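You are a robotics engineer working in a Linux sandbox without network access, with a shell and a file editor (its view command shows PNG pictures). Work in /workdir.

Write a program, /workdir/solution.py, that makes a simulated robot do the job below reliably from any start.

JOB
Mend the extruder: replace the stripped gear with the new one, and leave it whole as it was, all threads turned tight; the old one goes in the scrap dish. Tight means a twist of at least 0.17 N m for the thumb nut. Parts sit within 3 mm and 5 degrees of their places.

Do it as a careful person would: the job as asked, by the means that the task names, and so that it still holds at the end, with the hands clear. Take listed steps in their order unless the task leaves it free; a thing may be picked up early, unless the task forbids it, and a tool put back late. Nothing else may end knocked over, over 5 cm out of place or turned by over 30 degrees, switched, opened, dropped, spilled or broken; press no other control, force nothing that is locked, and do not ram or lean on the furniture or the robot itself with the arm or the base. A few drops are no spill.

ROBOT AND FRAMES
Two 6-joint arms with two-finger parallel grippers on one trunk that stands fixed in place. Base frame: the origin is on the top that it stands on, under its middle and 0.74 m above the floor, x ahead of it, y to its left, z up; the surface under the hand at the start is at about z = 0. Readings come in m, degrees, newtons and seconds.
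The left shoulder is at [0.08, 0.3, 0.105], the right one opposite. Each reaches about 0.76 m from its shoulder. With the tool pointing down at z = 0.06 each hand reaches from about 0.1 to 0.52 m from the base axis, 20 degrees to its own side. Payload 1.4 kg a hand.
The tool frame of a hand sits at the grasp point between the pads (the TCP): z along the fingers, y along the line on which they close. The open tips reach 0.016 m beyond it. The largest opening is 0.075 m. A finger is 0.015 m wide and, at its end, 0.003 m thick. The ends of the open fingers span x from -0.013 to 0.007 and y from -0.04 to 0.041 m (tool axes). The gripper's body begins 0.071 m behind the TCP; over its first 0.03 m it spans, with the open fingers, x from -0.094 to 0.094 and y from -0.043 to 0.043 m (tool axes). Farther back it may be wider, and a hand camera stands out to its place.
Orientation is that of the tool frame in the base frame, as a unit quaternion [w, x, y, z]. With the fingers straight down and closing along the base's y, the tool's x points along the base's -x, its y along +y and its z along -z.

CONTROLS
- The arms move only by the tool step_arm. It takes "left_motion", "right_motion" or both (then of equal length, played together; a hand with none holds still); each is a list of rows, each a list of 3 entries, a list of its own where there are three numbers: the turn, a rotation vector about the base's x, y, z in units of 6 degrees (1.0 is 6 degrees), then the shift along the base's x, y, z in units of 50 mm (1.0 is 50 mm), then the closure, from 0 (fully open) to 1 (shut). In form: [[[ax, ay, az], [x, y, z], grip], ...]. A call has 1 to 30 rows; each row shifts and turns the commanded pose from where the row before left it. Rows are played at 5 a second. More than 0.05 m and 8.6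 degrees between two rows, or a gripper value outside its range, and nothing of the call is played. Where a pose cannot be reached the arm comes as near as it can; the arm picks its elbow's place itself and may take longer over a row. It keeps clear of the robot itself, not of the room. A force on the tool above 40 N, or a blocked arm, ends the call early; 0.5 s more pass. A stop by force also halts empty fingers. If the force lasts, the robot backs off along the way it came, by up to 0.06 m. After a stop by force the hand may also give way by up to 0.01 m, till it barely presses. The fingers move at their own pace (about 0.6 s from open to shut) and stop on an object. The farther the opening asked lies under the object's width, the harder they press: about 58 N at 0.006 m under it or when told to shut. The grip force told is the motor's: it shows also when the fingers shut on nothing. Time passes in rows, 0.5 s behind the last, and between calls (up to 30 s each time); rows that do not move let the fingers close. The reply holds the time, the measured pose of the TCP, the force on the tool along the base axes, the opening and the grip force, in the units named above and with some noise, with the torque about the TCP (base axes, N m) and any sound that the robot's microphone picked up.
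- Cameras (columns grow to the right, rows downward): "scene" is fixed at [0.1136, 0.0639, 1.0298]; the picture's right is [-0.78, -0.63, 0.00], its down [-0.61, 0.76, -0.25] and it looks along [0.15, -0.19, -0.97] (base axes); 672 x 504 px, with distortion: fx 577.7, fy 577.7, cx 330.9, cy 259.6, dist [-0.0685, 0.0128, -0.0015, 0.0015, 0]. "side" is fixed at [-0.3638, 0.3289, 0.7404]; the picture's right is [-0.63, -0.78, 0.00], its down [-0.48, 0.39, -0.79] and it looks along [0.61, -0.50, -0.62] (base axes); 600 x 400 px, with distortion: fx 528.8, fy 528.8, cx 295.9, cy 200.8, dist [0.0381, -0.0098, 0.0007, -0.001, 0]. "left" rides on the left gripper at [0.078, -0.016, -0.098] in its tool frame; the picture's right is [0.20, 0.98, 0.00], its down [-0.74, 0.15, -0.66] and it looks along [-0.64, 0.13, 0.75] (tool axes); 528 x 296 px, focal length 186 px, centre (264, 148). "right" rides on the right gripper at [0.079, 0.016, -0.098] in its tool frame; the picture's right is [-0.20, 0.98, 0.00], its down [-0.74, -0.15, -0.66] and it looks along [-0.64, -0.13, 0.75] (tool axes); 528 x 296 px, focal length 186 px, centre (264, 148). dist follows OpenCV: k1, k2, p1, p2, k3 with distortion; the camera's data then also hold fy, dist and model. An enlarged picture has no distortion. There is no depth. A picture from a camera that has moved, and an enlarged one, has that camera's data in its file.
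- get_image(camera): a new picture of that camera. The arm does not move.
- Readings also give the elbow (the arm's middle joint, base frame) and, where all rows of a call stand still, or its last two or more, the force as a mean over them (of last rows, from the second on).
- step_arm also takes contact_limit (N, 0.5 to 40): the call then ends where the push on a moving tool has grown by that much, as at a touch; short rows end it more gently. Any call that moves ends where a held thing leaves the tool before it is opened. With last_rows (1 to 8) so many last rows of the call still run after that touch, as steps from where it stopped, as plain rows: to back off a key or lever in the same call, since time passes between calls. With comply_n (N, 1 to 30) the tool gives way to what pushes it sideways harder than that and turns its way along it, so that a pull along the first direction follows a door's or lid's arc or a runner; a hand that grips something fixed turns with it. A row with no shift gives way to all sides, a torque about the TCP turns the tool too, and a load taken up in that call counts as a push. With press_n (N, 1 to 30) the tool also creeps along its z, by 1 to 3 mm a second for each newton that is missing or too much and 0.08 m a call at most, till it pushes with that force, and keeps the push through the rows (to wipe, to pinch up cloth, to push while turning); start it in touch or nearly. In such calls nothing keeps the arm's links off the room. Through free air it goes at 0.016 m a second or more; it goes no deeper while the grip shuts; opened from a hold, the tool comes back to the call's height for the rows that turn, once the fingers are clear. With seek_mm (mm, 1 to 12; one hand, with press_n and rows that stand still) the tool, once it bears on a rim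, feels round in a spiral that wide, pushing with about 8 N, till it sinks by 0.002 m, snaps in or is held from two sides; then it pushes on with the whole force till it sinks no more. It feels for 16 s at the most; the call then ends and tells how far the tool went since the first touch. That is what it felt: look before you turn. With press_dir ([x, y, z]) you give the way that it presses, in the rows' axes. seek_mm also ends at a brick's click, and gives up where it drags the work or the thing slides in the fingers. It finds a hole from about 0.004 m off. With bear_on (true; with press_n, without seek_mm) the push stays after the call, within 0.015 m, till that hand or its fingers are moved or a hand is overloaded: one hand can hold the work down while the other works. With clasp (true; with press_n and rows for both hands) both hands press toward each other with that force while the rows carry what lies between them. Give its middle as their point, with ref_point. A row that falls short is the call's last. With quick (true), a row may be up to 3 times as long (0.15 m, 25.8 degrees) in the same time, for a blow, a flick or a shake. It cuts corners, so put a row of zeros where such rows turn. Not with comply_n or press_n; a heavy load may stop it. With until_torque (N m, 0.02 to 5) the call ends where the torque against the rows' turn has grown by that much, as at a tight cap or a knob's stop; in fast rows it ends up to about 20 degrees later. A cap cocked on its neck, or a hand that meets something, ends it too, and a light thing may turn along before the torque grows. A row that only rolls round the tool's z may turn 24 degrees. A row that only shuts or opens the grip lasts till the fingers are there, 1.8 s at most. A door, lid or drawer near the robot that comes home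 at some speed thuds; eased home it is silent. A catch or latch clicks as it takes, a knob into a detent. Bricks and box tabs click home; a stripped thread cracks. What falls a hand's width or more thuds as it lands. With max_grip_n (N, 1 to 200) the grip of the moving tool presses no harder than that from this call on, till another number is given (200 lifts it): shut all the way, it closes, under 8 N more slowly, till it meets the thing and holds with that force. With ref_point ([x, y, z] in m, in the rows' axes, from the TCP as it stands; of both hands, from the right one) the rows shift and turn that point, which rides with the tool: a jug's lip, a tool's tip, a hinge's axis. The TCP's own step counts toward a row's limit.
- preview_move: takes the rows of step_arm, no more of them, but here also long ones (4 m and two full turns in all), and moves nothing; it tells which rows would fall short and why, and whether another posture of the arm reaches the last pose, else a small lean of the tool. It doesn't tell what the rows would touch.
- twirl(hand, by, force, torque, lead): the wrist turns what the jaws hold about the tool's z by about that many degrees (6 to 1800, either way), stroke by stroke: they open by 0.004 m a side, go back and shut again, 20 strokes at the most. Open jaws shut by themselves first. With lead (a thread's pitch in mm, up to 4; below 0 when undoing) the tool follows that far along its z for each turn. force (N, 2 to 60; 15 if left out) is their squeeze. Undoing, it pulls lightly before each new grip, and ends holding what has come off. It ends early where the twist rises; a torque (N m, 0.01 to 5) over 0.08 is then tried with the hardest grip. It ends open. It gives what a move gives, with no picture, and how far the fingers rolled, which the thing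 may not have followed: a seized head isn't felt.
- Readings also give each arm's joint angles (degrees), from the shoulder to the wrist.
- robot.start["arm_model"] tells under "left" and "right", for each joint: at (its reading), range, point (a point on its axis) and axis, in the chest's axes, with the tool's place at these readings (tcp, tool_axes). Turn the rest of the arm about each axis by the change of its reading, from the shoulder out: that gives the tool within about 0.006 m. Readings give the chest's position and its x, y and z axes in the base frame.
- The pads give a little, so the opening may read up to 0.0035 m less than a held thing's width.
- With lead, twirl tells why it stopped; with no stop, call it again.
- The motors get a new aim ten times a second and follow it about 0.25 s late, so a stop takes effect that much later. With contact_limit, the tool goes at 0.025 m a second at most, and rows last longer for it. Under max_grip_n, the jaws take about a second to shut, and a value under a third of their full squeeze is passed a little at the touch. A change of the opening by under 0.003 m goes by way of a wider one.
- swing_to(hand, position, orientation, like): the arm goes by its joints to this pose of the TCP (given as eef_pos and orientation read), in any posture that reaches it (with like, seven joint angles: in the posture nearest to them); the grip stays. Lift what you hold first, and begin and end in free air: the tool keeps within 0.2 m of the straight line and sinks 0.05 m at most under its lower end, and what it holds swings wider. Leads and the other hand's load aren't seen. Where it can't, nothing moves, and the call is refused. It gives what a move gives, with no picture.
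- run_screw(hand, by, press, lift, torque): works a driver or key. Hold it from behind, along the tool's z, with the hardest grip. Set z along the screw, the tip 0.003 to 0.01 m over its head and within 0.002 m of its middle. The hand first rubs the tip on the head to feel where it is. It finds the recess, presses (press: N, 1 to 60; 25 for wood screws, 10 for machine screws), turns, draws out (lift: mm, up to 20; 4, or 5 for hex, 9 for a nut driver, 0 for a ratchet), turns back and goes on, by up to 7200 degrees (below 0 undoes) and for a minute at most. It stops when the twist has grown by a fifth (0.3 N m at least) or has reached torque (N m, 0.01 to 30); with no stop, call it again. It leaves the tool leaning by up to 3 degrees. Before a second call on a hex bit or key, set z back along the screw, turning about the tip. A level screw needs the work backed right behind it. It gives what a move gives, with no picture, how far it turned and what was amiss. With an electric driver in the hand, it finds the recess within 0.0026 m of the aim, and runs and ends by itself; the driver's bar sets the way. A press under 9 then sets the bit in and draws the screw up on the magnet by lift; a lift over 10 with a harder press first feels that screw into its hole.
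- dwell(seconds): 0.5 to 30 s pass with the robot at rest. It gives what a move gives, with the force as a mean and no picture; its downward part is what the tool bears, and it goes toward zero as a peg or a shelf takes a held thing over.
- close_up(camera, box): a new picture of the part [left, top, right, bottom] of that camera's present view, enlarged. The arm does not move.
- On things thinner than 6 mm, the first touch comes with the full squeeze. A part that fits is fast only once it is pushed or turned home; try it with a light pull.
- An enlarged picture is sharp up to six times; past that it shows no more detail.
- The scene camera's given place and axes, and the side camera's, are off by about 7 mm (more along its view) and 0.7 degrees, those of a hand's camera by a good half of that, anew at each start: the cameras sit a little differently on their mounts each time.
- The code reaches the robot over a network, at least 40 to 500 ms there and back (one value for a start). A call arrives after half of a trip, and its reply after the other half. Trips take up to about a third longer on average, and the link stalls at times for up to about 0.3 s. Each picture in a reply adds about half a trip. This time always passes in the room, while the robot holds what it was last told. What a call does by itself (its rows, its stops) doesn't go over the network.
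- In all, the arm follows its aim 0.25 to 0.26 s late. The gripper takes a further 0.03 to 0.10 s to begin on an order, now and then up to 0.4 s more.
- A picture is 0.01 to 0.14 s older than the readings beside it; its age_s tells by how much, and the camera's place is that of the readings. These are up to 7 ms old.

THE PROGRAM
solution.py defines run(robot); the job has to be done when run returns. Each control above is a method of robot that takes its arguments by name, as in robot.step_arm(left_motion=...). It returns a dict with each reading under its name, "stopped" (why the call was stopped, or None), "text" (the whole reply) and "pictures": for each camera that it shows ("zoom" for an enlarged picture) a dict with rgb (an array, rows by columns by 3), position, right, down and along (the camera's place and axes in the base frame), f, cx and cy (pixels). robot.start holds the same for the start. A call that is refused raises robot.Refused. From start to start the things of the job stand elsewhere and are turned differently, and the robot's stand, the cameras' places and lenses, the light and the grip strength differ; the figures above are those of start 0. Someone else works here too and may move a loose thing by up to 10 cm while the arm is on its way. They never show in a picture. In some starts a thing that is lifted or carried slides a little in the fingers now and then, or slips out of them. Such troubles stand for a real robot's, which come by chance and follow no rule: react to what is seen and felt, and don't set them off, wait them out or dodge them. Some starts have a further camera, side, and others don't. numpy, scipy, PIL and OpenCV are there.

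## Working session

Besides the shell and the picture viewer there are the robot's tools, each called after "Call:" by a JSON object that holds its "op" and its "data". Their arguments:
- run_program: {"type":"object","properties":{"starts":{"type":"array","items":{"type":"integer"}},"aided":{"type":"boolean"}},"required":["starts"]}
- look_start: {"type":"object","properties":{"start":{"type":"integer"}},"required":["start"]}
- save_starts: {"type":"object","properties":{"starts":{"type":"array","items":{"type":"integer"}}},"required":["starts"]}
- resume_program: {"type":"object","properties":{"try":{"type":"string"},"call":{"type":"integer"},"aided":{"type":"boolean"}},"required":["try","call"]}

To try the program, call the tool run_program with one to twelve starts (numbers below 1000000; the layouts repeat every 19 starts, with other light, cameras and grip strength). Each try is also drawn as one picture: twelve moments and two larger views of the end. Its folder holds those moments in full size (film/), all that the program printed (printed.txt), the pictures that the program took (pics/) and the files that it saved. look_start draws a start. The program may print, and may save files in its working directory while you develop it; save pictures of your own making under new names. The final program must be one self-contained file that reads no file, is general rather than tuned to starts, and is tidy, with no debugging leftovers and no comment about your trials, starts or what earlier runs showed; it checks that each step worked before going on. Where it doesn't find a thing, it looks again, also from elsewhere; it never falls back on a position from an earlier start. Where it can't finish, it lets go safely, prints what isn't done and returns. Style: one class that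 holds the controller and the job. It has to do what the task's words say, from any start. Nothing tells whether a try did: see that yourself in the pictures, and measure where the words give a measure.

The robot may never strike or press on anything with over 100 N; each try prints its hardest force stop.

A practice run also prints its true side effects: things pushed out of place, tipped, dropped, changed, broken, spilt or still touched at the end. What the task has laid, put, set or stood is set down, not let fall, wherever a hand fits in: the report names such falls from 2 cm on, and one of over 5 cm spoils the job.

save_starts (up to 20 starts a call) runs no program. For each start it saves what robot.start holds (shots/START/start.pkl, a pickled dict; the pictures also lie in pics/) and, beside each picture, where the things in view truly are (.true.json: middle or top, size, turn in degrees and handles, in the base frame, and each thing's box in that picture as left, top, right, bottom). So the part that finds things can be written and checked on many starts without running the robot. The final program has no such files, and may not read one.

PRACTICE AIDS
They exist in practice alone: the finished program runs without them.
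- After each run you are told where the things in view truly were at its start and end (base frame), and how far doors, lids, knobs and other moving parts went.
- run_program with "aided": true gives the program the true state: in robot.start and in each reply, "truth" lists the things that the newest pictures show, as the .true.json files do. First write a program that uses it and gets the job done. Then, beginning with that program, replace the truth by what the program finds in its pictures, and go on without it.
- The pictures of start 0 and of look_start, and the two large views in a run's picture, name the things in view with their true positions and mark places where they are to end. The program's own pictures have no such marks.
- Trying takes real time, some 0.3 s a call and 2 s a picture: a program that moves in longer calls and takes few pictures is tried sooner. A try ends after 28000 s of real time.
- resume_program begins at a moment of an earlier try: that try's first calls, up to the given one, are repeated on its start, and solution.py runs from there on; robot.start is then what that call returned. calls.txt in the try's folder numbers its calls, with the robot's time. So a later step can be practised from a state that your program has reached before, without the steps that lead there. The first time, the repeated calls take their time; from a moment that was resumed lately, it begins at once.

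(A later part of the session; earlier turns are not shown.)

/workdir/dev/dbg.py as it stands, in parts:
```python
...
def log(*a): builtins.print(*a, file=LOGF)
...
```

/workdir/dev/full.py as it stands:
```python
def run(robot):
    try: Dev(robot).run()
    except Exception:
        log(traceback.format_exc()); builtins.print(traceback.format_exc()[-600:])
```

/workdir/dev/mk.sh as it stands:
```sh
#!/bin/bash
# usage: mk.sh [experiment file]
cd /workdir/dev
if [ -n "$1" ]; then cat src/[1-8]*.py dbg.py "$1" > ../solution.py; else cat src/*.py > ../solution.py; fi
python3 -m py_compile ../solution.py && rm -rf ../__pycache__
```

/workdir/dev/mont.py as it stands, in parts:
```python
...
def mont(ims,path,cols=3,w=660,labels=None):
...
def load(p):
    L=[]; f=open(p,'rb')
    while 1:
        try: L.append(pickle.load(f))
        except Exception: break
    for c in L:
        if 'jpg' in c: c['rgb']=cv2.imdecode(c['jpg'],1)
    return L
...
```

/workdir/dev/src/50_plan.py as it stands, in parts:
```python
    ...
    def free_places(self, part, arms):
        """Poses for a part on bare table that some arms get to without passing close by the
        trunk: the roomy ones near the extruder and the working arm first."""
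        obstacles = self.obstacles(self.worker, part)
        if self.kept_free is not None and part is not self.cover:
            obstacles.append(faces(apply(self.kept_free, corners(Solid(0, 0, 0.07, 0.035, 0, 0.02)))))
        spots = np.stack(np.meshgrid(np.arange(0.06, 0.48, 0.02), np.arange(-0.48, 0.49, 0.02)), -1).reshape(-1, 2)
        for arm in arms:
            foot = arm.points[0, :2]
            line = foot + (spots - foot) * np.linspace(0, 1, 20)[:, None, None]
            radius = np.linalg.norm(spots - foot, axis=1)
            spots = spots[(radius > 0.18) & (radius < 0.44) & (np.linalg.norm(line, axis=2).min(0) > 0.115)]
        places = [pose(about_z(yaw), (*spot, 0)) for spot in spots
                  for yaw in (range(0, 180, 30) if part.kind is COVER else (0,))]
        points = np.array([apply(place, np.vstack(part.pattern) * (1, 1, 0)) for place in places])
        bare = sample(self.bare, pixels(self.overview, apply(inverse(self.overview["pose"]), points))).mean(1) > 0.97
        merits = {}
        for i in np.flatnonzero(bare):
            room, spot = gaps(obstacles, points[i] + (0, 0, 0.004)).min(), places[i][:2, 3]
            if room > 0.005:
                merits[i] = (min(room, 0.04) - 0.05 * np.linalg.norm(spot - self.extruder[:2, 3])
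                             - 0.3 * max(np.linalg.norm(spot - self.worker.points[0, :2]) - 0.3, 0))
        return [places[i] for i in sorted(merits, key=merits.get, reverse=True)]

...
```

```bash
cd /workdir/dev; python3 - <<'E'
p='src/50_plan.py'; s=open(p).read()
s=s.replace('''                merits[i] = (min(room, 0.04) - 0.05 * np.linalg.norm(spot - self.extruder[:2, 3])
                             - 0.3 * max(np.linalg.norm(spot - self.worker.points[0, :2]) - 0.3, 0))
''','''                reach = max(0.3, *(np.linalg.norm(spot - arm.points[0, :2]) for arm in arms))
                merits[i] = min(room, 0.04) - 0.05 * np.linalg.norm(spot - self.extruder[:2, 3]) - 0.3 * reach
''').replace("the roomy ones near the extruder and the working arm first","the roomy ones near the extruder and the arms first")
open(p,'w').write(s)
E
./mk.sh full.py
```

```text
(no output)
```

Call:
{"op": "run_program", "data": {"starts": [0,2,5,7,11,16], "aided": true}}

```text
start 0: the program ran to its end; ended at 506 s after 261 calls; force stops 0; side effects: none; picture: runs/017_start0/film.png
truly, at the start (base frame, m): new gear middle [0.113, -0.08, 0.01], turned -165.0 degrees; extruder cover middle [0.235, 0.03, 0.087], turned -90.0 degrees; thumb nut middle [0.235, 0.086, 0.099], turned -90.0 degrees; thumb nut middle [0.235, -0.026, 0.099], turned -90.0 degrees; feed knob middle [0.235, 0.039, 0.103], turned -90.0 degrees; stripped gear middle [0.235, 0.015, 0.069], turned -90.0 degrees; scrap top [0.222, -0.133, 0.004], turned -176.0 degrees; scrap dish middle [0.222, -0.133, 0.013], turned -176.0 degrees; leaflet middle [0.531, -0.01, 0.133], turned -72.0 degrees; filament spool middle [0.615, -0.51, 0.033], turned 144.0 degrees; stock carton middle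 [0.615, 0.55, 0.055], turned -95.0 degrees
truly, at the end (base frame, m): new gear middle [0.068, -0.109, 0.01], turned -163.0 degrees; extruder cover middle [0.243, 0.193, 0.005], turned 0.0 degrees; thumb nut middle [0.265, 0.294, 0.007], turned -107.0 degrees; thumb nut middle [0.345, 0.291, 0.007], turned 52.0 degrees; feed knob middle [0.082, 0.093, 0.009], turned -28.0 degrees; stripped gear middle [0.224, -0.134, 0.014], turned -7.0 degrees; scrap top [0.222, -0.133, 0.004], turned -176.0 degrees; scrap dish middle [0.222, -0.133, 0.013], turned -176.0 degrees; filament spool middle [0.615, -0.51, 0.033], turned 144.0 degrees; stock carton middle [0.615, 0.55, 0.055], turned -95.0 degrees; leaflet middle [0.531, -0.01, 0.133], turned -72.0 degrees
Trouble: the new gear is not where it was.
Trouble: no clear way leads the left hand to [ 0.062 -0.109  0.052].
Trouble: no clear way leads the left hand to [ 0.062 -0.109  0.052].
Trouble: no clear way leads the left hand to [ 0.062 -0.109  0.052].
Trouble: no clear way leads the left hand to [ 0.062 -0.109  0.052].
Trouble: no clear way leads the left hand to [ 0.062 -0.109  0.052].
Trouble: no clear way leads the left hand to [ 0.062 -0.109  0.052].
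Trouble: no clear way leads the left hand to [ 0.062 -0.109  0.052].
Not done: put on the new gear; put on the cover; put on the first thumb nut; put on the second thumb nut; put on the feed knob; draw the hands clear.

start 2: the program ran to its end; ended at 1162 s after 623 calls; force stops 0; side effects: none; picture: runs/017_start2/film.png
truly, at the start (base frame, m): new gear middle [0.117, -0.02, 0.01], turned 33.0 degrees; extruder cover middle [0.235, 0.13, 0.087], turned -90.0 degrees; thumb nut middle [0.235, 0.186, 0.099], turned -90.0 degrees; thumb nut middle [0.235, 0.074, 0.099], turned -90.0 degrees; feed knob middle [0.235, 0.139, 0.103], turned -90.0 degrees; scrap top [0.245, -0.17, 0.004], turned -90.0 degrees; leaflet middle [0.423, 0.226, 0.133], turned -105.0 degrees; scrap dish middle [0.245, -0.17, 0.013], turned -90.0 degrees; filament spool middle [0.615, -0.41, 0.033], turned 144.0 degrees
truly, at the end (base frame, m): new gear middle [0.235, 0.115, 0.069], turned 11.0 degrees; extruder cover middle [0.235, 0.13, 0.087], turned -90.0 degrees; thumb nut middle [0.235, 0.186, 0.099], turned -108.0 degrees; thumb nut middle [0.235, 0.074, 0.099], turned -100.0 degrees; feed knob middle [0.235, 0.139, 0.103], turned -90.0 degrees; stripped gear middle [0.248, -0.156, 0.014], turned -105.0 degrees; scrap top [0.245, -0.17, 0.004], turned -90.0 degrees; leaflet middle [0.423, 0.226, 0.133], turned -105.0 degrees; scrap dish middle [0.245, -0.17, 0.013], turned -90.0 degrees; filament spool middle [0.615, -0.41, 0.033], turned 144.0 degrees
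Trouble: the stripped gear slipped out of the fingers.

start 5: the program ran to its end; ended at 253 s after 145 calls; force stops 0; side effects: none; picture: runs/017_start5/film.png
truly, at the start (base frame, m): new gear middle [0.18, -0.123, 0.01], turned -168.0 degrees; extruder cover middle [0.235, 0.03, 0.087], turned -90.0 degrees; thumb nut middle [0.235, 0.086, 0.099], turned -90.0 degrees; thumb nut middle [0.235, -0.026, 0.099], turned -90.0 degrees; feed knob middle [0.235, 0.039, 0.103], turned -90.0 degrees; stripped gear middle [0.235, 0.015, 0.069], turned -90.0 degrees; scrap top [0.181, -0.228, 0.004], turned -175.0 degrees; leaflet middle [0.404, 0.119, 0.133], turned -96.0 degrees; scrap dish middle [0.181, -0.228, 0.013], turned -175.0 degrees; filament spool middle [0.615, -0.51, 0.033], turned 144.0 degrees; stock carton middle [0.615, 0.55, 0.055], turned -95.0 degrees
truly, at the end (base frame, m): new gear middle [0.18, -0.123, 0.01], turned -168.0 degrees; extruder cover middle [0.235, 0.03, 0.087], turned -90.0 degrees; thumb nut middle [0.22, 0.183, 0.007], turned -91.0 degrees; thumb nut middle [0.235, -0.026, 0.099], turned -90.0 degrees; feed knob middle [0.137, 0.103, 0.009], turned -180.0 degrees; stripped gear middle [0.235, 0.015, 0.069], turned -90.0 degrees; scrap top [0.181, -0.228, 0.004], turned -175.0 degrees; scrap dish middle [0.181, -0.228, 0.013], turned -175.0 degrees; leaflet middle [0.404, 0.119, 0.133], turned -96.0 degrees; filament spool middle [0.615, -0.51, 0.033], turned 144.0 degrees; stock carton middle [0.615, 0.55, 0.055], turned -95.0 degrees
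Trouble: the left hand does not reach [ 0.237 -0.008  0.13 ].
Trouble: the left hand does not reach [ 0.237 -0.008  0.13 ].
Trouble: the left hand does not reach [ 0.237 -0.008  0.13 ].
Trouble: the left hand does not reach [ 0.237 -0.008  0.13 ].
Trouble: the left hand does not reach [ 0.237 -0.008  0.13 ].
Trouble: the left hand does not reach [ 0.237 -0.008  0.13 ].
Trouble: the left hand does not reach [ 0.237 -0.008  0.13 ].
Trouble: the left hand does not reach [ 0.237 -0.008  0.13 ].
Not done: take off the second thumb nut; take off the cover; put the stripped gear in the scrap dish; put on the new gear; put on the cover; put on the first thumb nut; put on the second thumb nut; put on the feed knob; draw the hands clear.

start 7: the program ran to its end; ended at 780 s after 423 calls; force stops 1, the hardest at 44 N; side effects: none; picture: runs/017_start7/film.png
truly, at the start (base frame, m): new gear middle [0.306, 0.131, 0.01], turned -167.0 degrees; extruder cover middle [0.235, 0.13, 0.087], turned -90.0 degrees; thumb nut middle [0.235, 0.186, 0.099], turned -90.0 degrees; thumb nut middle [0.235, 0.074, 0.099], turned -90.0 degrees; feed knob middle [0.235, 0.139, 0.103], turned -90.0 degrees; scrap top [0.234, -0.065, 0.004], turned 178.0 degrees; filament spool middle [0.615, -0.41, 0.033], turned 144.0 degrees; leaflet middle [0.5, 0.032, 0.133], turned -94.0 degrees; scrap dish middle [0.234, -0.065, 0.013], turned 178.0 degrees; stock carton middle [0.615, 0.65, 0.055], turned -95.0 degrees
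truly, at the end (base frame, m): new gear middle [0.237, 0.415, 0.01], turned -125.0 degrees; extruder cover middle [0.274, 0.291, 0.005], turned 0.0 degrees; thumb nut middle [0.355, 0.192, 0.007], turned -33.0 degrees; thumb nut middle [0.317, 0.39, 0.007], turned -80.0 degrees; feed knob middle [0.097, 0.132, 0.009], turned 119.0 degrees; stripped gear middle [0.236, -0.063, 0.014], turned -91.0 degrees; scrap top [0.234, -0.065, 0.004], turned 178.0 degrees; scrap dish middle [0.234, -0.065, 0.013], turned 178.0 degrees; filament spool middle [0.615, -0.41, 0.033], turned 144.0 degrees; leaflet middle [0.5, 0.032, 0.133], turned -94.0 degrees
Trouble: the left hand has met something.
Trouble: the left hand has met something.
Trouble: the left hand was stopped in row 2 (left hand): the force on the tool passed its limit at 44 N (the readings are from after the stop); the commanded pose is now the measured one.
Trouble: the left hand has met something.
Trouble: the left hand does not get to [0.224 0.1   0.106].
Trouble: the left hand has met something.
Trouble: the left hand has met something.
Trouble: the left hand has met something.
Not done: put on the new gear; put on the cover; put on the first thumb nut; put on the second thumb nut; put on the feed knob; draw the hands clear.

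start 11: the program ran to its end; ended at 571 s after 310 calls; force stops 0; side effects: ex gear is still touched; picture: runs/017_start11/film.png
truly, at the start (base frame, m): new gear middle [0.205, -0.206, 0.01], turned -119.0 degrees; extruder cover middle [0.235, 0.03, 0.087], turned -90.0 degrees; thumb nut middle [0.235, 0.086, 0.099], turned -90.0 degrees; thumb nut middle [0.235, -0.026, 0.099], turned -90.0 degrees; feed knob middle [0.235, 0.039, 0.103], turned -90.0 degrees; stripped gear middle [0.235, 0.015, 0.069], turned -90.0 degrees; scrap top [0.313, -0.094, 0.004], turned 70.0 degrees; scrap dish middle [0.313, -0.094, 0.013], turned 70.0 degrees; leaflet middle [0.528, 0.02, 0.133], turned -84.0 degrees; filament spool middle [0.615, -0.51, 0.033], turned 144.0 degrees; stock carton middle [0.615, 0.55, 0.055], turned -95.0 degrees
truly, at the end (base frame, m): new gear middle [0.268, 0.362, 0.143], turned 7.0 degrees; extruder cover middle [0.245, 0.205, 0.005], turned 0.0 degrees; thumb nut middle [0.26, 0.307, 0.007], turned -100.0 degrees; thumb nut middle [0.347, 0.305, 0.007], turned -99.0 degrees; feed knob middle [0.083, 0.126, 0.009], turned -71.0 degrees; stripped gear middle [0.313, -0.09, 0.014], turned 11.0 degrees; scrap top [0.313, -0.094, 0.004], turned 70.0 degrees; scrap dish middle [0.313, -0.094, 0.013], turned 70.0 degrees; filament spool middle [0.615, -0.51, 0.033], turned 144.0 degrees; stock carton middle [0.615, 0.55, 0.055], turned -95.0 degrees; leaflet middle [0.528, 0.02, 0.133], turned -84.0 degrees
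Trouble: the first thumb nut slipped out of the fingers.
Trouble: the new gear slipped out of the fingers.
Trouble: the new gear is not made out in the hand.
Trouble: the new gear is not made out in the hand.
Trouble: the new gear is not made out in the hand.
Trouble: the new gear is not made out in the hand.
Trouble: the new gear is not made out in the hand.
Trouble: the new gear is not made out in the hand.
Trouble: the new gear is not made out in the hand.
Trouble: the new gear is not made out in the hand.
Not done: put on the new gear; put on the cover; put on the first thumb nut; put on the second thumb nut; put on the feed knob; draw the hands clear.

start 16: the program ran to its end; ended at 1048 s after 785 calls; force stops 6, the hardest at 45 N; side effects: none; picture: runs/017_start16/film.png
truly, at the start (base frame, m): new gear middle [0.314, 0.117, 0.01], turned 17.0 degrees; extruder cover middle [0.185, 0.13, 0.087], turned -90.0 degrees; thumb nut middle [0.185, 0.186, 0.099], turned -90.0 degrees; thumb nut middle [0.185, 0.074, 0.099], turned -90.0 degrees; feed knob middle [0.185, 0.139, 0.103], turned -90.0 degrees; scrap top [0.102, 0.087, 0.004], turned -92.0 degrees; filament spool middle [0.565, -0.41, 0.033], turned 144.0 degrees; leaflet middle [0.503, 0.137, 0.133], turned -74.0 degrees; scrap dish middle [0.102, 0.087, 0.013], turned -92.0 degrees; stock carton middle [0.565, 0.65, 0.055], turned -95.0 degrees
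truly, at the end (base frame, m): new gear middle [0.185, 0.115, 0.069], turned -43.0 degrees; extruder cover middle [0.185, 0.131, 0.087], turned -90.0 degrees; thumb nut middle [0.313, 0.106, 0.013], turned 26.0 degrees; thumb nut middle [0.237, 0.459, 0.007], turned -59.0 degrees; feed knob middle [0.311, 0.201, 0.009], turned -100.0 degrees; stripped gear middle [0.103, 0.091, 0.014], turned -81.0 degrees; scrap top [0.102, 0.087, 0.004], turned -92.0 degrees; filament spool middle [0.565, -0.41, 0.033], turned 144.0 degrees; leaflet middle [0.503, 0.137, 0.133], turned -74.0 degrees; scrap dish middle [0.102, 0.087, 0.013], turned -92.0 degrees; stock carton middle [0.565, 0.65, 0.055], turned -95.0 degrees
Trouble: the left hand was stopped in row 2 (left hand): the force on the tool passed its limit at 43 N (the readings are from after the stop); the commanded pose is now the measured one.
Trouble: the left hand was stopped in row 3 (left hand): the force on the tool passed its limit at 41 N (the readings are from after the stop); the commanded pose is now the measured one.
Trouble: the left hand was stopped in row 2 (left hand): the force on the tool passed its limit at 44 N (the readings are from after the stop); the commanded pose is now the measured one.
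Trouble: the left hand was stopped in row 2 (left hand): the force on the tool passed its limit at 44 N (the readings are from after the stop); the commanded pose is now the measured one.
Trouble: the left hand was stopped in row 2 (left hand): the force on the tool passed its limit at 43 N (the readings are from after the stop); the commanded pose is now the measured one.
Trouble: the left hand was stopped in row 2 (left hand): the force on the tool passed its limit at 45 N (the readings are from after the stop); the commanded pose is now the measured one.
Trouble: the first thumb nut slipped out of the fingers.
Trouble: the first thumb nut is not where it was.
Not done: put on the first thumb nut; put on the second thumb nut; put on the feed knob; draw the hands clear.
```

```bash
cd /workdir/runs; cat > /workdir/dev/around.sh <<'E'
#!/bin/bash
# around.sh RUN nth-trouble before after
n=$(grep -n '>>> Trouble' /workdir/runs/$1/log.txt | sed -n "${2:-1}p" | cut -d: -f1)
sed -n "$((n-${3:-20})),$((n+${4:-5}))p" /workdir/runs/$1/log.txt | sed "s/{'yaw': //; s/'tilt': /t/; s/}//" | tr -s ' ' | cut -c1-${5:-160}
E
chmod +x /workdir/dev/around.sh; echo ---0; /workdir/dev/around.sh 017_start0 1 14 14; echo ---2;  /workdir/dev/around.sh 017_start2 1 16 30
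```

```text
---0
#224 439s . l0 [ 217.5 -127. 29.2] y-7 t1.5 F [0.66, -1.18, 2.03] Tz -0.01 w 0.0295 0 
#225 441s . l3 [ 218.1 -128.3 50.8] y-7 t1.7 F [-0.19, 1.36, -0.86] Tz -0.06 w 0.0295 0 
#226 441s fit[47] n2 sh0.66 e312 [ 0.7 -1.7 1.2] [-0.1 0.3 0. ] 0.5s
>>> Done: put the stripped gear in the scrap dish.
CKPT 226
#226 441s put_on new gear
#226 441s fetch new gear 
#226 441s look_round
#227 441s pick_up left new gear [109.6 -72.3 26.5]
#227 441s reach_round left new gear [109.6 -72.3 26.5]
#227 441s go_round left [109.6 -72.3 51.5]
 TRUE new gear [ 68. -109. 10.] -163.0, t0
#228 446s . l14 [110.7 -70.4 51.7] y-86 t0.7 F [0.38, -3.06, -0.23] Tz 0.0 w 0.0315 0 
#229 446s fit[48] n2 sh0.00 e309 [ 0. -0.3 -0. ] [-0. -0. 0.] 0.4s
>>> Trouble: the new gear is not where it was.
#229 446s back_off new gear
#230 448s . l1 [111.2 -70.4 51.9] y-86 t0.6 F [0.42, -2.6, 0.27] Tz 0.04 w 0.0315 0 
#231 449s . l0 [111.2 -70.4 51.9] y-86 t0.6 F [0.49, -2.78, -0.32] Tz 0.03 w 0.0315 0 
#232 451s . l2 [111.9 -72.7 60.4] y-86 t0.6 F [0.12, -0.22, -1.26] Tz 0.01 w 0.0315 0 
#232 451s put_on new gear
#232 451s fetch new gear 
#232 451s find new gear
#233 451s locate[49] 0.88 (array([ 61.7, -108.8]), -34)
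#233 451s pick_up left new gear [ 61.7 -108.8 26.5]
#233 451s reach_round left new gear [ 61.7 -108.8 26.5]
#233 451s go_round left [ 61.7 -108.8 51.5]
>>> Trouble: no clear way leads the left hand to [ 0.062 -0.109 0.052].
#233 451s back_off new gear
#234 456s . l1 [111.9 -73. 61.1] y-86 t0.6 F [-0.08, -0.14, -0.96] Tz 0.03 w 0.0315 0 
---2
#213 468s . l1 [226.7 118.2 95. ] y-90 t0.1 F [-0.14, 1.0, -1.27] Tz -0.03 w 0.0146 58 
 TRUE stripped gear [235. 115. 82.] -90.0, t0
#214 470s . l1 [226.9 118.6 99.5] y-90 t0.0 F [-0.6, 0.95, -1.22] Tz -0.01 w 0.0146 58 
 TRUE stripped gear [235. 115. 86.] -90.0, t0
#215 471s . l1 [226.9 118.5 103.9] y-90 t0.2 F [-0.14, 0.44, -1.05] Tz -0.01 w 0.0146 58 
 TRUE stripped gear [237. 112. 92.] -90.0, t1
#216 472s . l1 [228.7 117. 108.9] y-90 t0.7 F [-0.01, -0.18, -1.49] Tz -0.05 w 0.0146 58 
#216 472s draw_off -> True raised 0.0
#217 472s fit[49] n2 sh0.69 e270 [ 0.3 -0.2 -0. ] [-0.1 1.3 0. ] 0.4s
#217 472s held [-1.1 -0.2 26.8] axis [-1.3 0.2] at [229. 115.5 81.9]
#217 472s look_round
#218 472s park left right
#218 472s look_round
#219 472s set_down left [199.2 -18.4 26.8]
#219 472s go_round left [199.2 -18.4 46.8]
#220 482s . l15 [197. -15.4 49.5] y-60 t0.9 F [-0.2, 0.58, -0.12] Tz -0.01 w 0.0 44 stopped in row 17 (left hand): the held thing left the tool; the commanded p
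>>> Trouble: the stripped gear slipped out of the fingers.
#220 482s back_off stripped gear
#221 483s . l1 [196.9 -15.5 49.6] y-60 t0.9 F [-0.47, 0.98, -0.64] Tz -0.02 w 0.0 44 
#222 484s . l0 [197. -15.5 49.7] y-60 t1.0 F [-0.4, 0.62, -0.98] Tz 0.01 w 0.0 44 
#223 486s . l2 [197.2 -16. 57.3] y-60 t0.8 F [0.08, -0.14, -1.12] Tz 0.01 w 0.0 44 
#223 486s scrap stripped gear
#223 486s look_round
#224 486s find stripped gear
 TRUE stripped gear [240. -63. 10.] -65.0, t0
#225 486s locate[50] 0.48 (array([232. , -62.9]), -7)
#226 486s locate[51] 0.30 (array([251.6, 281.9]), -21)
#226 486s go_round left [262.7 354.3 160. ]
#227 493s . l22 [263.3 354. 163.4] y16 t0.8 F [-1.42, -0.24, -1.37] Tz 0.04 w 0.0 44 
#228 493s locate[52] 0.90 (array([233.9, -62.1]), 1)
#228 493s fetch stripped gear 
#228 493s look_round
#229 493s pick_up left stripped gear [232.8 -60.3 27.3]
#229 493s reach_round left stripped gear [232.8 -60.3 27.3]
#229 493s go_round left [232.8 -60.3 52.3]
#230 505s . l26 [230.9 -59.1 51.1] y-60 t11.0 F [1.47, -2.43, 0.1] Tz -0.02 w 0.0319 0 
#231 505s fit[53] n2 sh0.55 e313 [-0.1 -0.3 3.2] [-0.4 0. 0. ] 0.5s
#232 507s . l1 [232.2 -58.5 48.1] y-59 t11.4 F [1.04, -1.93, -0.21] Tz -0.01 w 0.0319 0 
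#233 509s . l1 [232.6 -59.6 47.5] y-59 t11.8 F [1.31, -2.96, 0.23] Tz -0.02 w 0.0319 0 
#234 509s fit[54] n2 sh0.57 e308 [ 0.2 -0. 0.6] [-0. 0.2 0. ] 0.4s
#235 511s . l2 [232.4 -58.6 29.5] y-59 t12.4 F [0.65, -0.66, 0.09] Tz 0.0 w 0.0319 0 
#236 512s . l1 [232.5 -59.2 29. ] y-59 t12.4 F [-0.13, -0.01, 0.57] Tz -0.02 w 0.0319 0 
#237 512s fit[55] n2 sh0.56 e282 [-0.9 -0.6 -1.2] [ 0.4 0.3 -0. ] 0.4s
#238 514s . l1 [233.6 -61. 28.2] y-59 t12.6 F [-1.67, 2.57, -0.25] Tz 0.0 w 0.0319 0 
#238 514s take_hold left stripped gear
 TRUE stripped gear [241. -62. 10.] -65.0, t0
#239 516s . l0 [233.9 -61.2 28.2] y-59 t12.6 F [-1.52, 2.72, -0.02] Tz -0.01 w 0.0146 58 
```

```bash
echo ---7; /workdir/dev/around.sh 017_start7 1 32 10; echo ---16;  /workdir/dev/around.sh 017_start16 1 30 6
```

```text
---7
#221 478s . l1 [291.3 119.7 27.1] y34 t0.4 F [0.6, -0.21, 0.47] Tz -0.02 w 0.0317 0 
#222 478s fit[50] n2 sh0.70 e284 [ 1.2 1.1 -0.1] [-0.2 0. -0. ] 0.3s
#223 480s . l1 [291. 119.3 27. ] y34 t0.4 F [0.19, 0.08, 0.57] Tz 0.0 w 0.0317 0 
#224 482s . l1 [289.7 118.8 26.7] y34 t0.3 F [1.29, -0.21, -0.1] Tz -0.01 w 0.0317 0 
#224 482s take_hold left new gear
 TRUE new gear [307. 131. 10.] -167.0, t0
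#225 484s . l0 [290.2 118.8 26.8] y34 t0.3 F [-0.83, 0.69, 0.01] Tz 0.0 w 0.0146 56 
 TRUE new gear [308. 130. 28.] -167.0, t0
#226 486s . l3 [290.8 117.8 45.6] y34 t0.3 F [0.39, 0.02, -1.31] Tz 0.01 w 0.0146 56 
#227 486s fit[51] n2 sh0.62 e304 [-1.3 -0.6 -0. ] [0.1 1.2 0. ] 0.4s
#227 486s held [ 1.3 -0.6 26. ] axis [-1.3 -0.4] at [290.4 116.2 19.8]
#227 486s lead_on left new gear [223.3 102.7 85. ]
#227 486s go_round left [223.3 102.7 147. ]
 TRUE new gear [235. 114. 131.] 70.0, t1
#228 494s . l26 [222.1 104.2 149.1] y-89 t1.3 F [1.4, -1.54, 0.6] Tz 0.02 w 0.0146 56 
#229 494s fit[52] n2 sh0.62 e335 [-2.3 -0.7 5.2] [ 0. -2.3 -0. ] 0.4s
#229 494s held [ 3.6 -1.4 20.7] axis [ 1. -0.4] at [220.7 108. 128.2]
#230 494s fit[53] n14 sh0.79 e374 [-0.9 -0.5 -1. ] [-0.2 0.2 -0. ] 0.6s
 TRUE new gear [234. 110. 90.] 69.0, t1
#231 498s . l5 [221.2 99.6 107.7] y-90 t1.1 F [0.18, -0.63, 3.83] Tz -0.02 w 0.0146 56 
#232 500s . l1 [222.1 100.4 107.6] y-90 t1.1 F [-0.54, -0.81, 8.54] Tz -0.02 w 0.0146 56 
#233 501s . l1 [222.6 100.5 107.3] y-90 t1.4 F [-2.49, -0.18, 11.07] Tz -0.01 w 0.0146 56 
 TRUE new gear [235. 110. 90.] 69.0, t2
#234 503s . l1 [222.8 100.3 107.2] y-90 t1.8 F [-2.37, -0.04, 11.87] Tz 0.03 w 0.0146 56 
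#235 504s . l1 [223. 100.5 107.3] y-90 t1.7 F [-1.18, -2.39, 13.59] Tz -0.03 w 0.0146 56 
#236 506s . l1 [222.9 100.8 107.2] y-90 t1.4 F [-1.12, -2.82, 15.58] Tz -0.03 w 0.0146 56 
#237 507s . l1 [223.1 100.4 107.2] y-90 t1.7 F [-2.25, 0.22, 11.57] Tz -0.02 w 0.0146 56 
#237 507s line_up left new gear [222.5 103.4 83. ]
#238 507s fit[54] n2 sh0.59 e315 [-0.3 -0.1 0.3] [ 0. -0. 0.] 0.4s
#238 507s held [ 3.9 -1.4 20.5] axis [ 1. -0.4] at [221.8 105.5 86.8]
#239 507s fit[55] n14 sh0.83 e299 [-1.9 0.8 -1.6] [-0.1 0.3 0.4] 0.5s
#240 510s . l1 [221.9 100.7 107. ] y-90 t1.6 F [-2.56, -3.42, 25.2] Tz 0.01 w 0.0146 56 
>>> Trouble: the left hand has met something.
#240 510s back_off new gear
#241 512s . l1 [222. 100.8 107. ] y-90 t1.6 F [-2.57, -3.35, 25.0] Tz 0.03 w 0.0146 56 
 TRUE new gear [245. 103. 111.] 70.0, t1
#242 514s . l5 [231.1 93.1 130.8] y-90 t1.1 F [0.11, -0.1, -1.14] Tz 0.0 w 0.0146 56 
#242 514s put_on new gear
#242 514s lead_on left new gear [224.1 99.2 79.4]
#242 514s go_round left [224.1 99.2 141.4]
 TRUE new gear [239. 111. 123.] 69.0, t2
#243 516s . l1 [225.3 100.1 142.9] y-90 t1.3 F [0.13, 0.03, -1.47] Tz 0.0 w 0.0146 56 
#244 516s fit[56] n2 sh0.60 e315 [0.1 0. 0.2] [ 0. -0.3 0. ] 0.4s
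---16
#444 689s . l1 [193.7 186.2 116.2] y-83 t0.7 F [-0.76, -0.77, 5.72] Tz -0.01 w 0.0238 60 
#445 689s fit[101] n1 sh0.97 e139 [-0. 0. 0.] [ 0. 0.1 -0. ] 0.1s
#445 689s held [ 0.3 0. 18.7] axis [-1. -0.4] at [194.5 186.5 97.6]
#446 689s fit[102] n17 sh0.74 e426 [-0.3 -0. -0.2] [-0. -0.1 0. ] 0.7s
#446 689s held_height -> 0.0058 raised 0.0
#446 689s lower left 0.0138
#447 692s . l1 [193.6 185.8 116.2] y-83 t0.7 F [-0.07, -1.62, 8.5] Tz 0.05 w 0.0238 60 
#448 693s . l1 [193.7 186.1 115.9] y-83 t1.1 F [0.24, -4.17, 18.72] Tz -0.01 w 0.0238 60 
#448 693s lower -> True
#449 694s . l2 [194. 186.2 115.6] y-76 t0.9 F [-0.11, -3.19, 19.82] Tz -0.07 w 0.0238 60 
#449 694s lower left 0.0098
#450 695s . l1 [193.2 187.3 114.3] y-76 t0.6 F [-0.53, -4.18, 23.88] Tz -0.06 w 0.0238 60 
#451 697s . l1 [193.1 187.3 112.7] y-76 t0.5 F [0.3, -5.04, 26.93] Tz -0.02 w 0.0238 60 
#451 697s lower -> True
#451 697s held_height left first thumb nut
#452 698s . l1 [193.9 186.3 115.7] y-76 t1.2 F [-0.99, -1.79, 12.73] Tz -0.01 w 0.0238 60 
#453 698s fit[103] n1 sh0.97 e139 [-0.1 -0. 0. ] [0. 0.5 0. ] 0.1s
#453 698s held [ 0.3 -0. 18.7] axis [-1.5 -0.4] at [194.7 186.5 97.2]
#454 698s fit[104] n17 sh0.80 e504 [-0.3 -0.2 -0.1] [-0.1 -0.1 0.1] 0.7s
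#454 698s held_height -> 0.0054 raised 0.0
#454 698s lower left 0.0134
#455 700s . l1 [193.9 185.8 115.6] y-75 t1.2 F [-0.96, -3.57, 18.21] Tz -0.02 w 0.0238 60 
#456 701s . l1 [193.2 186.6 114.8] y-75 t1.2 F [-0.79, -4.63, 22.86] Tz 0.01 w 0.0238 60 
#457 702s . l1 [192.8 187.2 113.6] y-75 t1.1 F [-0.29, -4.71, 24.78] Tz -0.01 w 0.0238 60 
#458 704s . l1 [192.8 187. 112.4] y-75 t1.1 F [-0.59, -5.8, 28.63] Tz 0.0 w 0.0238 60 
#458 704s lower -> True
#459 705s . l2 [192.6 187. 112.5] y-82 t1.4 F [-1.13, -4.3, 28.92] Tz 0.05 w 0.0238 60 
#459 705s lower left 0.0094
#460 706s . l1 [192.6 187.2 112.2] y-82 t1.3 F [-1.11, -5.65, 36.97] Tz 0.04 w 0.0238 60 
#461 707s . l1 [193.4 185.9 115.8] y-82 t2.3 F [-0.3, -2.6, 18.2] Tz 0.04 w 0.0238 60 stopped in row 2 (left hand): the force on the tool passed its limit at 43
>>> Trouble: the left hand was stopped in row 2 (left hand): the force on the tool passed its limit at 43 N (the readings are from after the stop); the commande
#461 707s back_off first thumb nut
#462 708s . l1 [193.3 186. 115.8] y-82 t2.2 F [0.14, -1.37, 17.42] Tz 0.01 w 0.0238 60 {'stops so far': '1, the hardest at 43 N'
 TRUE thumb nut [184. 187. 114.] -66.0, t0
#463 710s . l2 [192.7 186.9 126.7] y-82 t1.6 F [-0.94, 1.08, -1.37] Tz 0.01 w 0.0238 60 {'stops so far': '1, the hardest at 43 N'
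#463 710s put_on first thumb nut
#463 710s swing left first thumb nut
```

```bash
cd /workdir/dev; echo ---11; ./around.sh 017_start11 1 8 22 130 | grep -v ' \. l'; ./around.sh 017_start11 2 12 45 130 | grep -v ' \. [lr]'; python3 - <<'E'
from mont import *
def dr(c):
    im=cv2.resize(c['rgb'][:,:,::-1],None,fx=2,fy=2,interpolation=cv2.INTER_CUBIC)
    for u in c.get('edges',[]): cv2.circle(im,(int(u[0]*2+1),int(u[1]*2+1)),1,(255,0,255),-1)
    return im
L=load('/workdir/runs/017_start7/log.pkl'); M=load('/workdir/runs/017_start11/log.pkl'); K=load('/workdir/runs/017_start2/log.pkl')
ims=[L[50],L[51],L[52],L[55],M[-12],M[-1],K[50],K[53],K[55]]
mont([dr(c) for c in ims],'/tmp/m1.png',3,620,[c['tag'] for c in ims])
E
```

```text
---11
#89 186s fit[21] n1 sh1.00 e140 [-0.5 0. 1.5] [ 0.1 0.3 -0. ] 0.1s
#89 186s held [ 0.8 0. 17.8] axis [-0.8 -0.4] at [230.7 80.5 111.1]
#89 186s park left left
#89 186s look_round
#90 186s set_down left [260.6 300.1 17.8]
#90 186s go_round left [260.6 300.1 37.8]
 TRUE thumb nut [260. 307. 7.] -100.0, t0
>>> Trouble: the first thumb nut slipped out of the fingers.
#91 193s back_off first thumb nut
#94 197s take_off first thumb nut
#94 197s find first thumb nut
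#95 197s locate[22] 1.00 (array([253.5, 301. ]), 150)
>>> Done: take off the first thumb nut.
CKPT 95
#95 197s take_off second thumb nut
#95 197s unscrew left second thumb nut
#95 197s swing left second thumb nut
#95 197s swing -> (-142.65185489435157, 27.34814510564842) raised 0.0
#95 197s reach_round left second thumb nut [231.4 -31.2 110.5]
#95 197s go_round left [231.4 -31.2 135.5]
#97 204s fit[23] n18 sh0.83 e435 [-0.5 0.7 1.3] [ 0.2 0.1 -0.2] 0.8s
#100 207s fit[24] n18 sh0.80 e441 [0.2 0.6 0.3] [ 0.2 0. -0. ] 0.7s
 TRUE new gear [ 206. -204. 27.] -119.0, t1
#239 469s fit[54] n2 sh0.67 e269 [ 0.9 -0.1 -2. ] [ 0.1 2.5 -0. ] 0.4s
#239 469s held [-0.6 -0. 28.2] axis [-2.9 -0.3] at [ 203.2 -210.3 15.8]
#239 469s park right left
#239 469s look_round
 TRUE new gear [ 207. -204. 27.] -119.0, t1
#240 469s set_down right [140.1 -62. 28.1]
#240 469s go_round right [140.1 -62. 48.1]
 TRUE new gear [149. -67. 10.] -105.0, t0
>>> Trouble: the new gear slipped out of the fingers.
#241 475s back_off new gear
#244 479s put_on new gear
#244 479s fetch new gear 
#244 479s find new gear
#245 479s locate[55] 0.97 (array([144.1, -68.4]), 44)
#245 479s pick_up left new gear [144.1 -68.4 26.5]
#245 479s reach_round left new gear [144.1 -68.4 26.5]
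#245 479s go_round right [ 262.9 -354.4 160. ]
#246 484s go_round left [144.1 -68.4 51.5]
#248 491s fit[56] n2 sh0.70 e305 [-2.5 -4.9 1.3] [-0.4 -0. -0. ] 0.5s
#250 493s fit[57] n2 sh0.67 e307 [-1. -0. 0.2] [ 0.1 0. -0. ] 0.3s
#254 498s fit[58] n2 sh0.69 e294 [2.1 2.5 3.7] [-0. 0. 0.] 0.5s
#258 504s take_hold left new gear
 TRUE new gear [148. -66. 10.] -105.0, t0
 TRUE new gear [148. -66. 30.] -105.0, t0
#261 506s fit[59] n2 sh0.67 e263 [ 3.9 -0. -2.5] [-0.1 1.4 -0. ] 0.4s
#261 506s held [-3.7 -0. 29.7] axis [-1.6 0.2] at [143.8 -71.8 18.9]
#261 506s lead_on left new gear [231.2 14.3 88.6]
#261 506s go_round left [231.2 14.3 150.6]
 TRUE new gear [236. 14. 135.] -98.0, t2
#263 511s fit[60] n2 sh0.73 e270 [ 0.1 0.1 -0.5] [-0. 0.6 -0. ] 0.4s
#263 511s held [-3.8 0. 30.2] axis [-2.2 0.2] at [232.4 8.4 122.4]
#264 511s fit[61] n14 sh0.85 e412 [-0.4 -0.2 -0.6] [-0.2 0.1 0. ] 0.5s
 TRUE new gear [232. 17. 109.] -99.0, t27
 TRUE new gear [234. 16. 95.] -100.0, t28
 TRUE new gear [235. 16. 95.] -99.0, t28
```

View /tmp/m1.png

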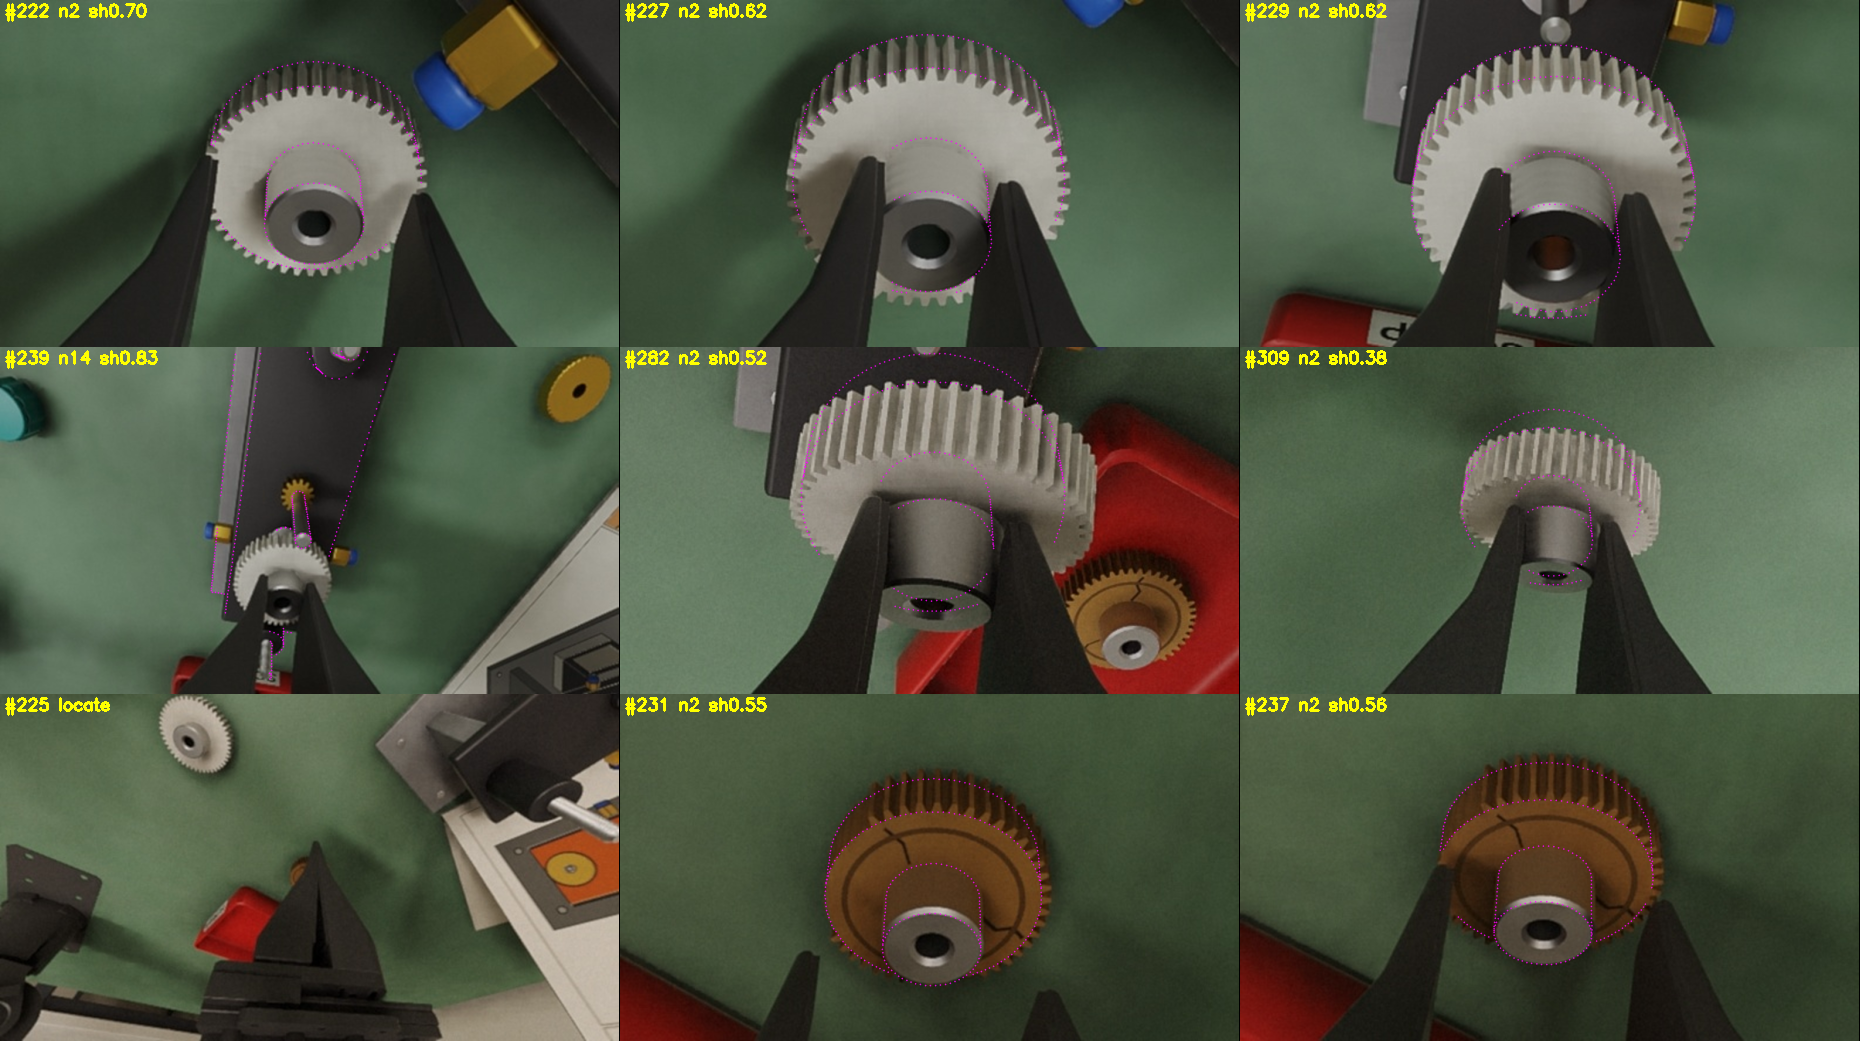

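```bash
cd /workdir/dev; ./around.sh 017_start11 2 -44 62 120 2>/dev/null; n=$(grep -n 't27\|tilt.: 27' ../runs/017_start11/log.txt | head -1 | cut -d: -f1); sed -n "$((n-6)),$((n+6))p" ../runs/017_start11/log.txt | tr -s ' ' | cut -c1-130; echo ---16; ./around.sh 017_start16 7 14 16 150; echo; grep -A40 'lead_on left first' ../runs/017_start16/log.txt | grep -A22 'lower left' | head -18 | tr -s ' '| cut -c1-120
```

```text
#261 506s go_round left [231.2 14.3 150.6]
 TRUE new gear [236. 14. 135.] {'yaw': -98.0, 'tilt': 2}
#262 511s . l11 [232.4 12.8 152.6] y-89 t1.7 F [1.15, -1.71, 0.19] Tz 0.0 w 0.0147 50 
#263 511s fit[60] n2 sh0.73 e270 [ 0.1 0.1 -0.5] [-0. 0.6 -0. ] 0.4s
#263 511s held [-3.8 0. 30.2] axis [-2.2 0.2] at [232.4 8.4 122.4]
#264 511s fit[61] n14 sh0.85 e412 [-0.4 -0.2 -0.6] [-0.2 0.1 0. ] 0.5s
 TRUE new gear [232. 17. 109.] {'yaw': -99.0, 'tilt': 27}
#265 514s . l4 [229. 12.5 123.3] y-90 t3.5 F [-1.83, -3.35, 17.69] Tz 0.01 w 0.0147 50 
 TRUE new gear [234. 16. 95.] {'yaw': -100.0, 'tilt': 28}
#266 515s . l1 [231.4 12.3 110.6] y-90 t2.9 F [-0.16, -1.39, 1.0] Tz -0.01 w 0.0147 50 
 TRUE new gear [235. 16. 95.] {'yaw': -99.0, 'tilt': 28}
#267 517s . l1 [231.6 12.6 112.1] y-90 t2.7 F [-0.32, -1.61, -1.49] Tz 0.02 w 0.0147 50 
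 TRUE new gear [237. 17. 98.] {'yaw': -99.0, 'tilt': 28}
---16
#771 1027s . l1 [193.9 185.3 113.1] y-79 t2.6 F [-2.4, -1.0, 16.6] Tz -0.14 w 0.0234 60 stopped in row 2 (left hand): the force on the tool passed its
>>> Trouble: the left hand was stopped in row 2 (left hand): the force on the tool passed its limit at 45 N (the readings are from after the stop); th
#771 1027s back_off first thumb nut
#772 1028s . l1 [193.9 185.3 113.4] y-79 t2.6 F [-1.3, -1.16, 16.48] Tz -0.06 w 0.0234 60 {'stops so far': '6, the hardest at 45 N'
 TRUE thumb nut [185. 186. 118.] -75.0, t0
#773 1030s . l3 [193.5 185.4 128.4] y-79 t2.0 F [-0.09, 0.04, -1.26] Tz 0.01 w 0.0238 60 {'stops so far': '6, the hardest at 45 N'
#773 1030s put_on first thumb nut
#773 1030s park left left
#773 1030s look_round
#774 1030s locate[188] 0.32 (array([322.1, 198.1]), 18)
#774 1030s set_down left [320.2 120.1 16.1]
#774 1030s go_round left [320.2 120.1 36.1]
 TRUE thumb nut [313. 106. 13.] 26.0, t90
#775 1034s . l10 [316.8 122.5 38.7] y-60 t2.9 F [-0.6, 0.05, 0.64] Tz -0.01 w 0.0 39 stopped in row 12 (left hand): the held thing left the tool; the 
>>> Trouble: the first thumb nut slipped out of the fingers.
#775 1034s back_off first thumb nut
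#776 1036s . l1 [316.5 122.7 39.6] y-60 t2.7 F [-1.03, 0.69, -0.61] Tz 0.02 w 0.0 39 {'stops so far': '6, the hardest at 45 N'
#777 1036s . l0 [316.6 122.6 39.6] y-60 t2.8 F [-0.9, 0.35, -0.74] Tz -0.01 w 0.0 39 {'stops so far': '6, the hardest at 45 N'
#778 1038s . l2 [316. 123.5 48.7] y-60 t2.5 F [0.23, -0.4, -1.2] Tz -0.01 w 0.0 40 {'stops so far': '6, the hardest at 45 N'
#778 1038s put_on first thumb nut
#778 1038s fetch first thumb nut 
#778 1038s find first thumb nut
#779 1038s locate[189] 0.84 (array([322.2, 98.3]), -105)
#779 1038s pick_up left first thumb nut [322.2 98.3 18.5]
#779 1038s reach_round left first thumb nut [322.2 98.3 18.5]
#779 1038s go_round left [322.2 98.3 43.5]
#780 1040s . l3 [320.4 98.8 46.4] y-55 t0.8 F [-0.01, 0.26, 0.77] Tz -0.01 w 0.0413 0 {'stops so far': '6, the hardest at 45 N'
#781 1040s fit[190] n1 sh0.43 e181 [-0.8 -1.3 -1. ] [-0.3 0. 0. ] 0.3s
>>> Trouble: the first thumb nut is not where it was.
#781 1040s back_off 
#782 1042s . l1 [321.2 98.7 45.6] y-55 t0.8 F [-1.89, 1.93, -0.2] Tz -0.03 w 0.0413 0 {'stops so far': '6, the hardest at 45 N'

#428 671s lower left 0.025
 TRUE thumb nut [187. 186. 112.] {'yaw': -64.0, 'tilt': 0}
#429 673s . l1 [195.4 185.3 124.2] y-81 t0.2 F [0.05, -0.65, 0.17] Tz -0.03 w 0.0238 60 
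 TRUE thumb nut [187. 186. 110.] {'yaw': -64.0, 'tilt': 0}
#430 674s . l1 [195.5 185.1 122.5] y-81 t0.1 F [0.36, -0.65, 0.69] Tz -0.03 w 0.0238 60 
 TRUE thumb nut [186. 186. 109.] {'yaw': -64.0, 'tilt': 0}
#431 675s . l1 [195.3 185.7 121.3] y-81 t0.2 F [-0.53, -1.01, 1.28] Tz 0.01 w 0.0238 60 
 TRUE thumb nut [185. 186. 107.] {'yaw': -64.0, 'tilt': 0}
--
#463 710s lead_on left first thumb nut [195.3 185.4 110.5]
#463 710s go_round left [195.4 185.6 133.7]
 TRUE thumb nut [188. 187. 121.] {'yaw': -64.0, 'tilt': 0}
#464 711s . l1 [196.8 186.3 133.7] y-81 t1.5 F [-1.0, 0.73, -1.44] Tz -0.03 w 0.0238 60 {'stops so far': '1, the hardest
#465 711s fit[105] n1 sh0.96 e139 [ 0.2 0. -0.1] [-0.1 0.6 -0. ] 0.1s
#465 711s held [ 0.2 0. 18.8] axis [-2.2 -0.3] at [197.7 186.2 114.8]
#466 711s fit[106] n17 sh0.71 e476 [ 0.9 -0. 0.2] [-0.1 -0.3 0.2] 0.7s
 TRUE thumb nut [185. 187. 117.] {'yaw': -64.0, 'tilt': 1}
#467 714s . l1 [193.2 185.4 129.5] y-80 t2.1 F [-0.05, -0.94, 0.9] Tz -0.01 w 0.0238 60 {'stops so far': '1, the hardest
```

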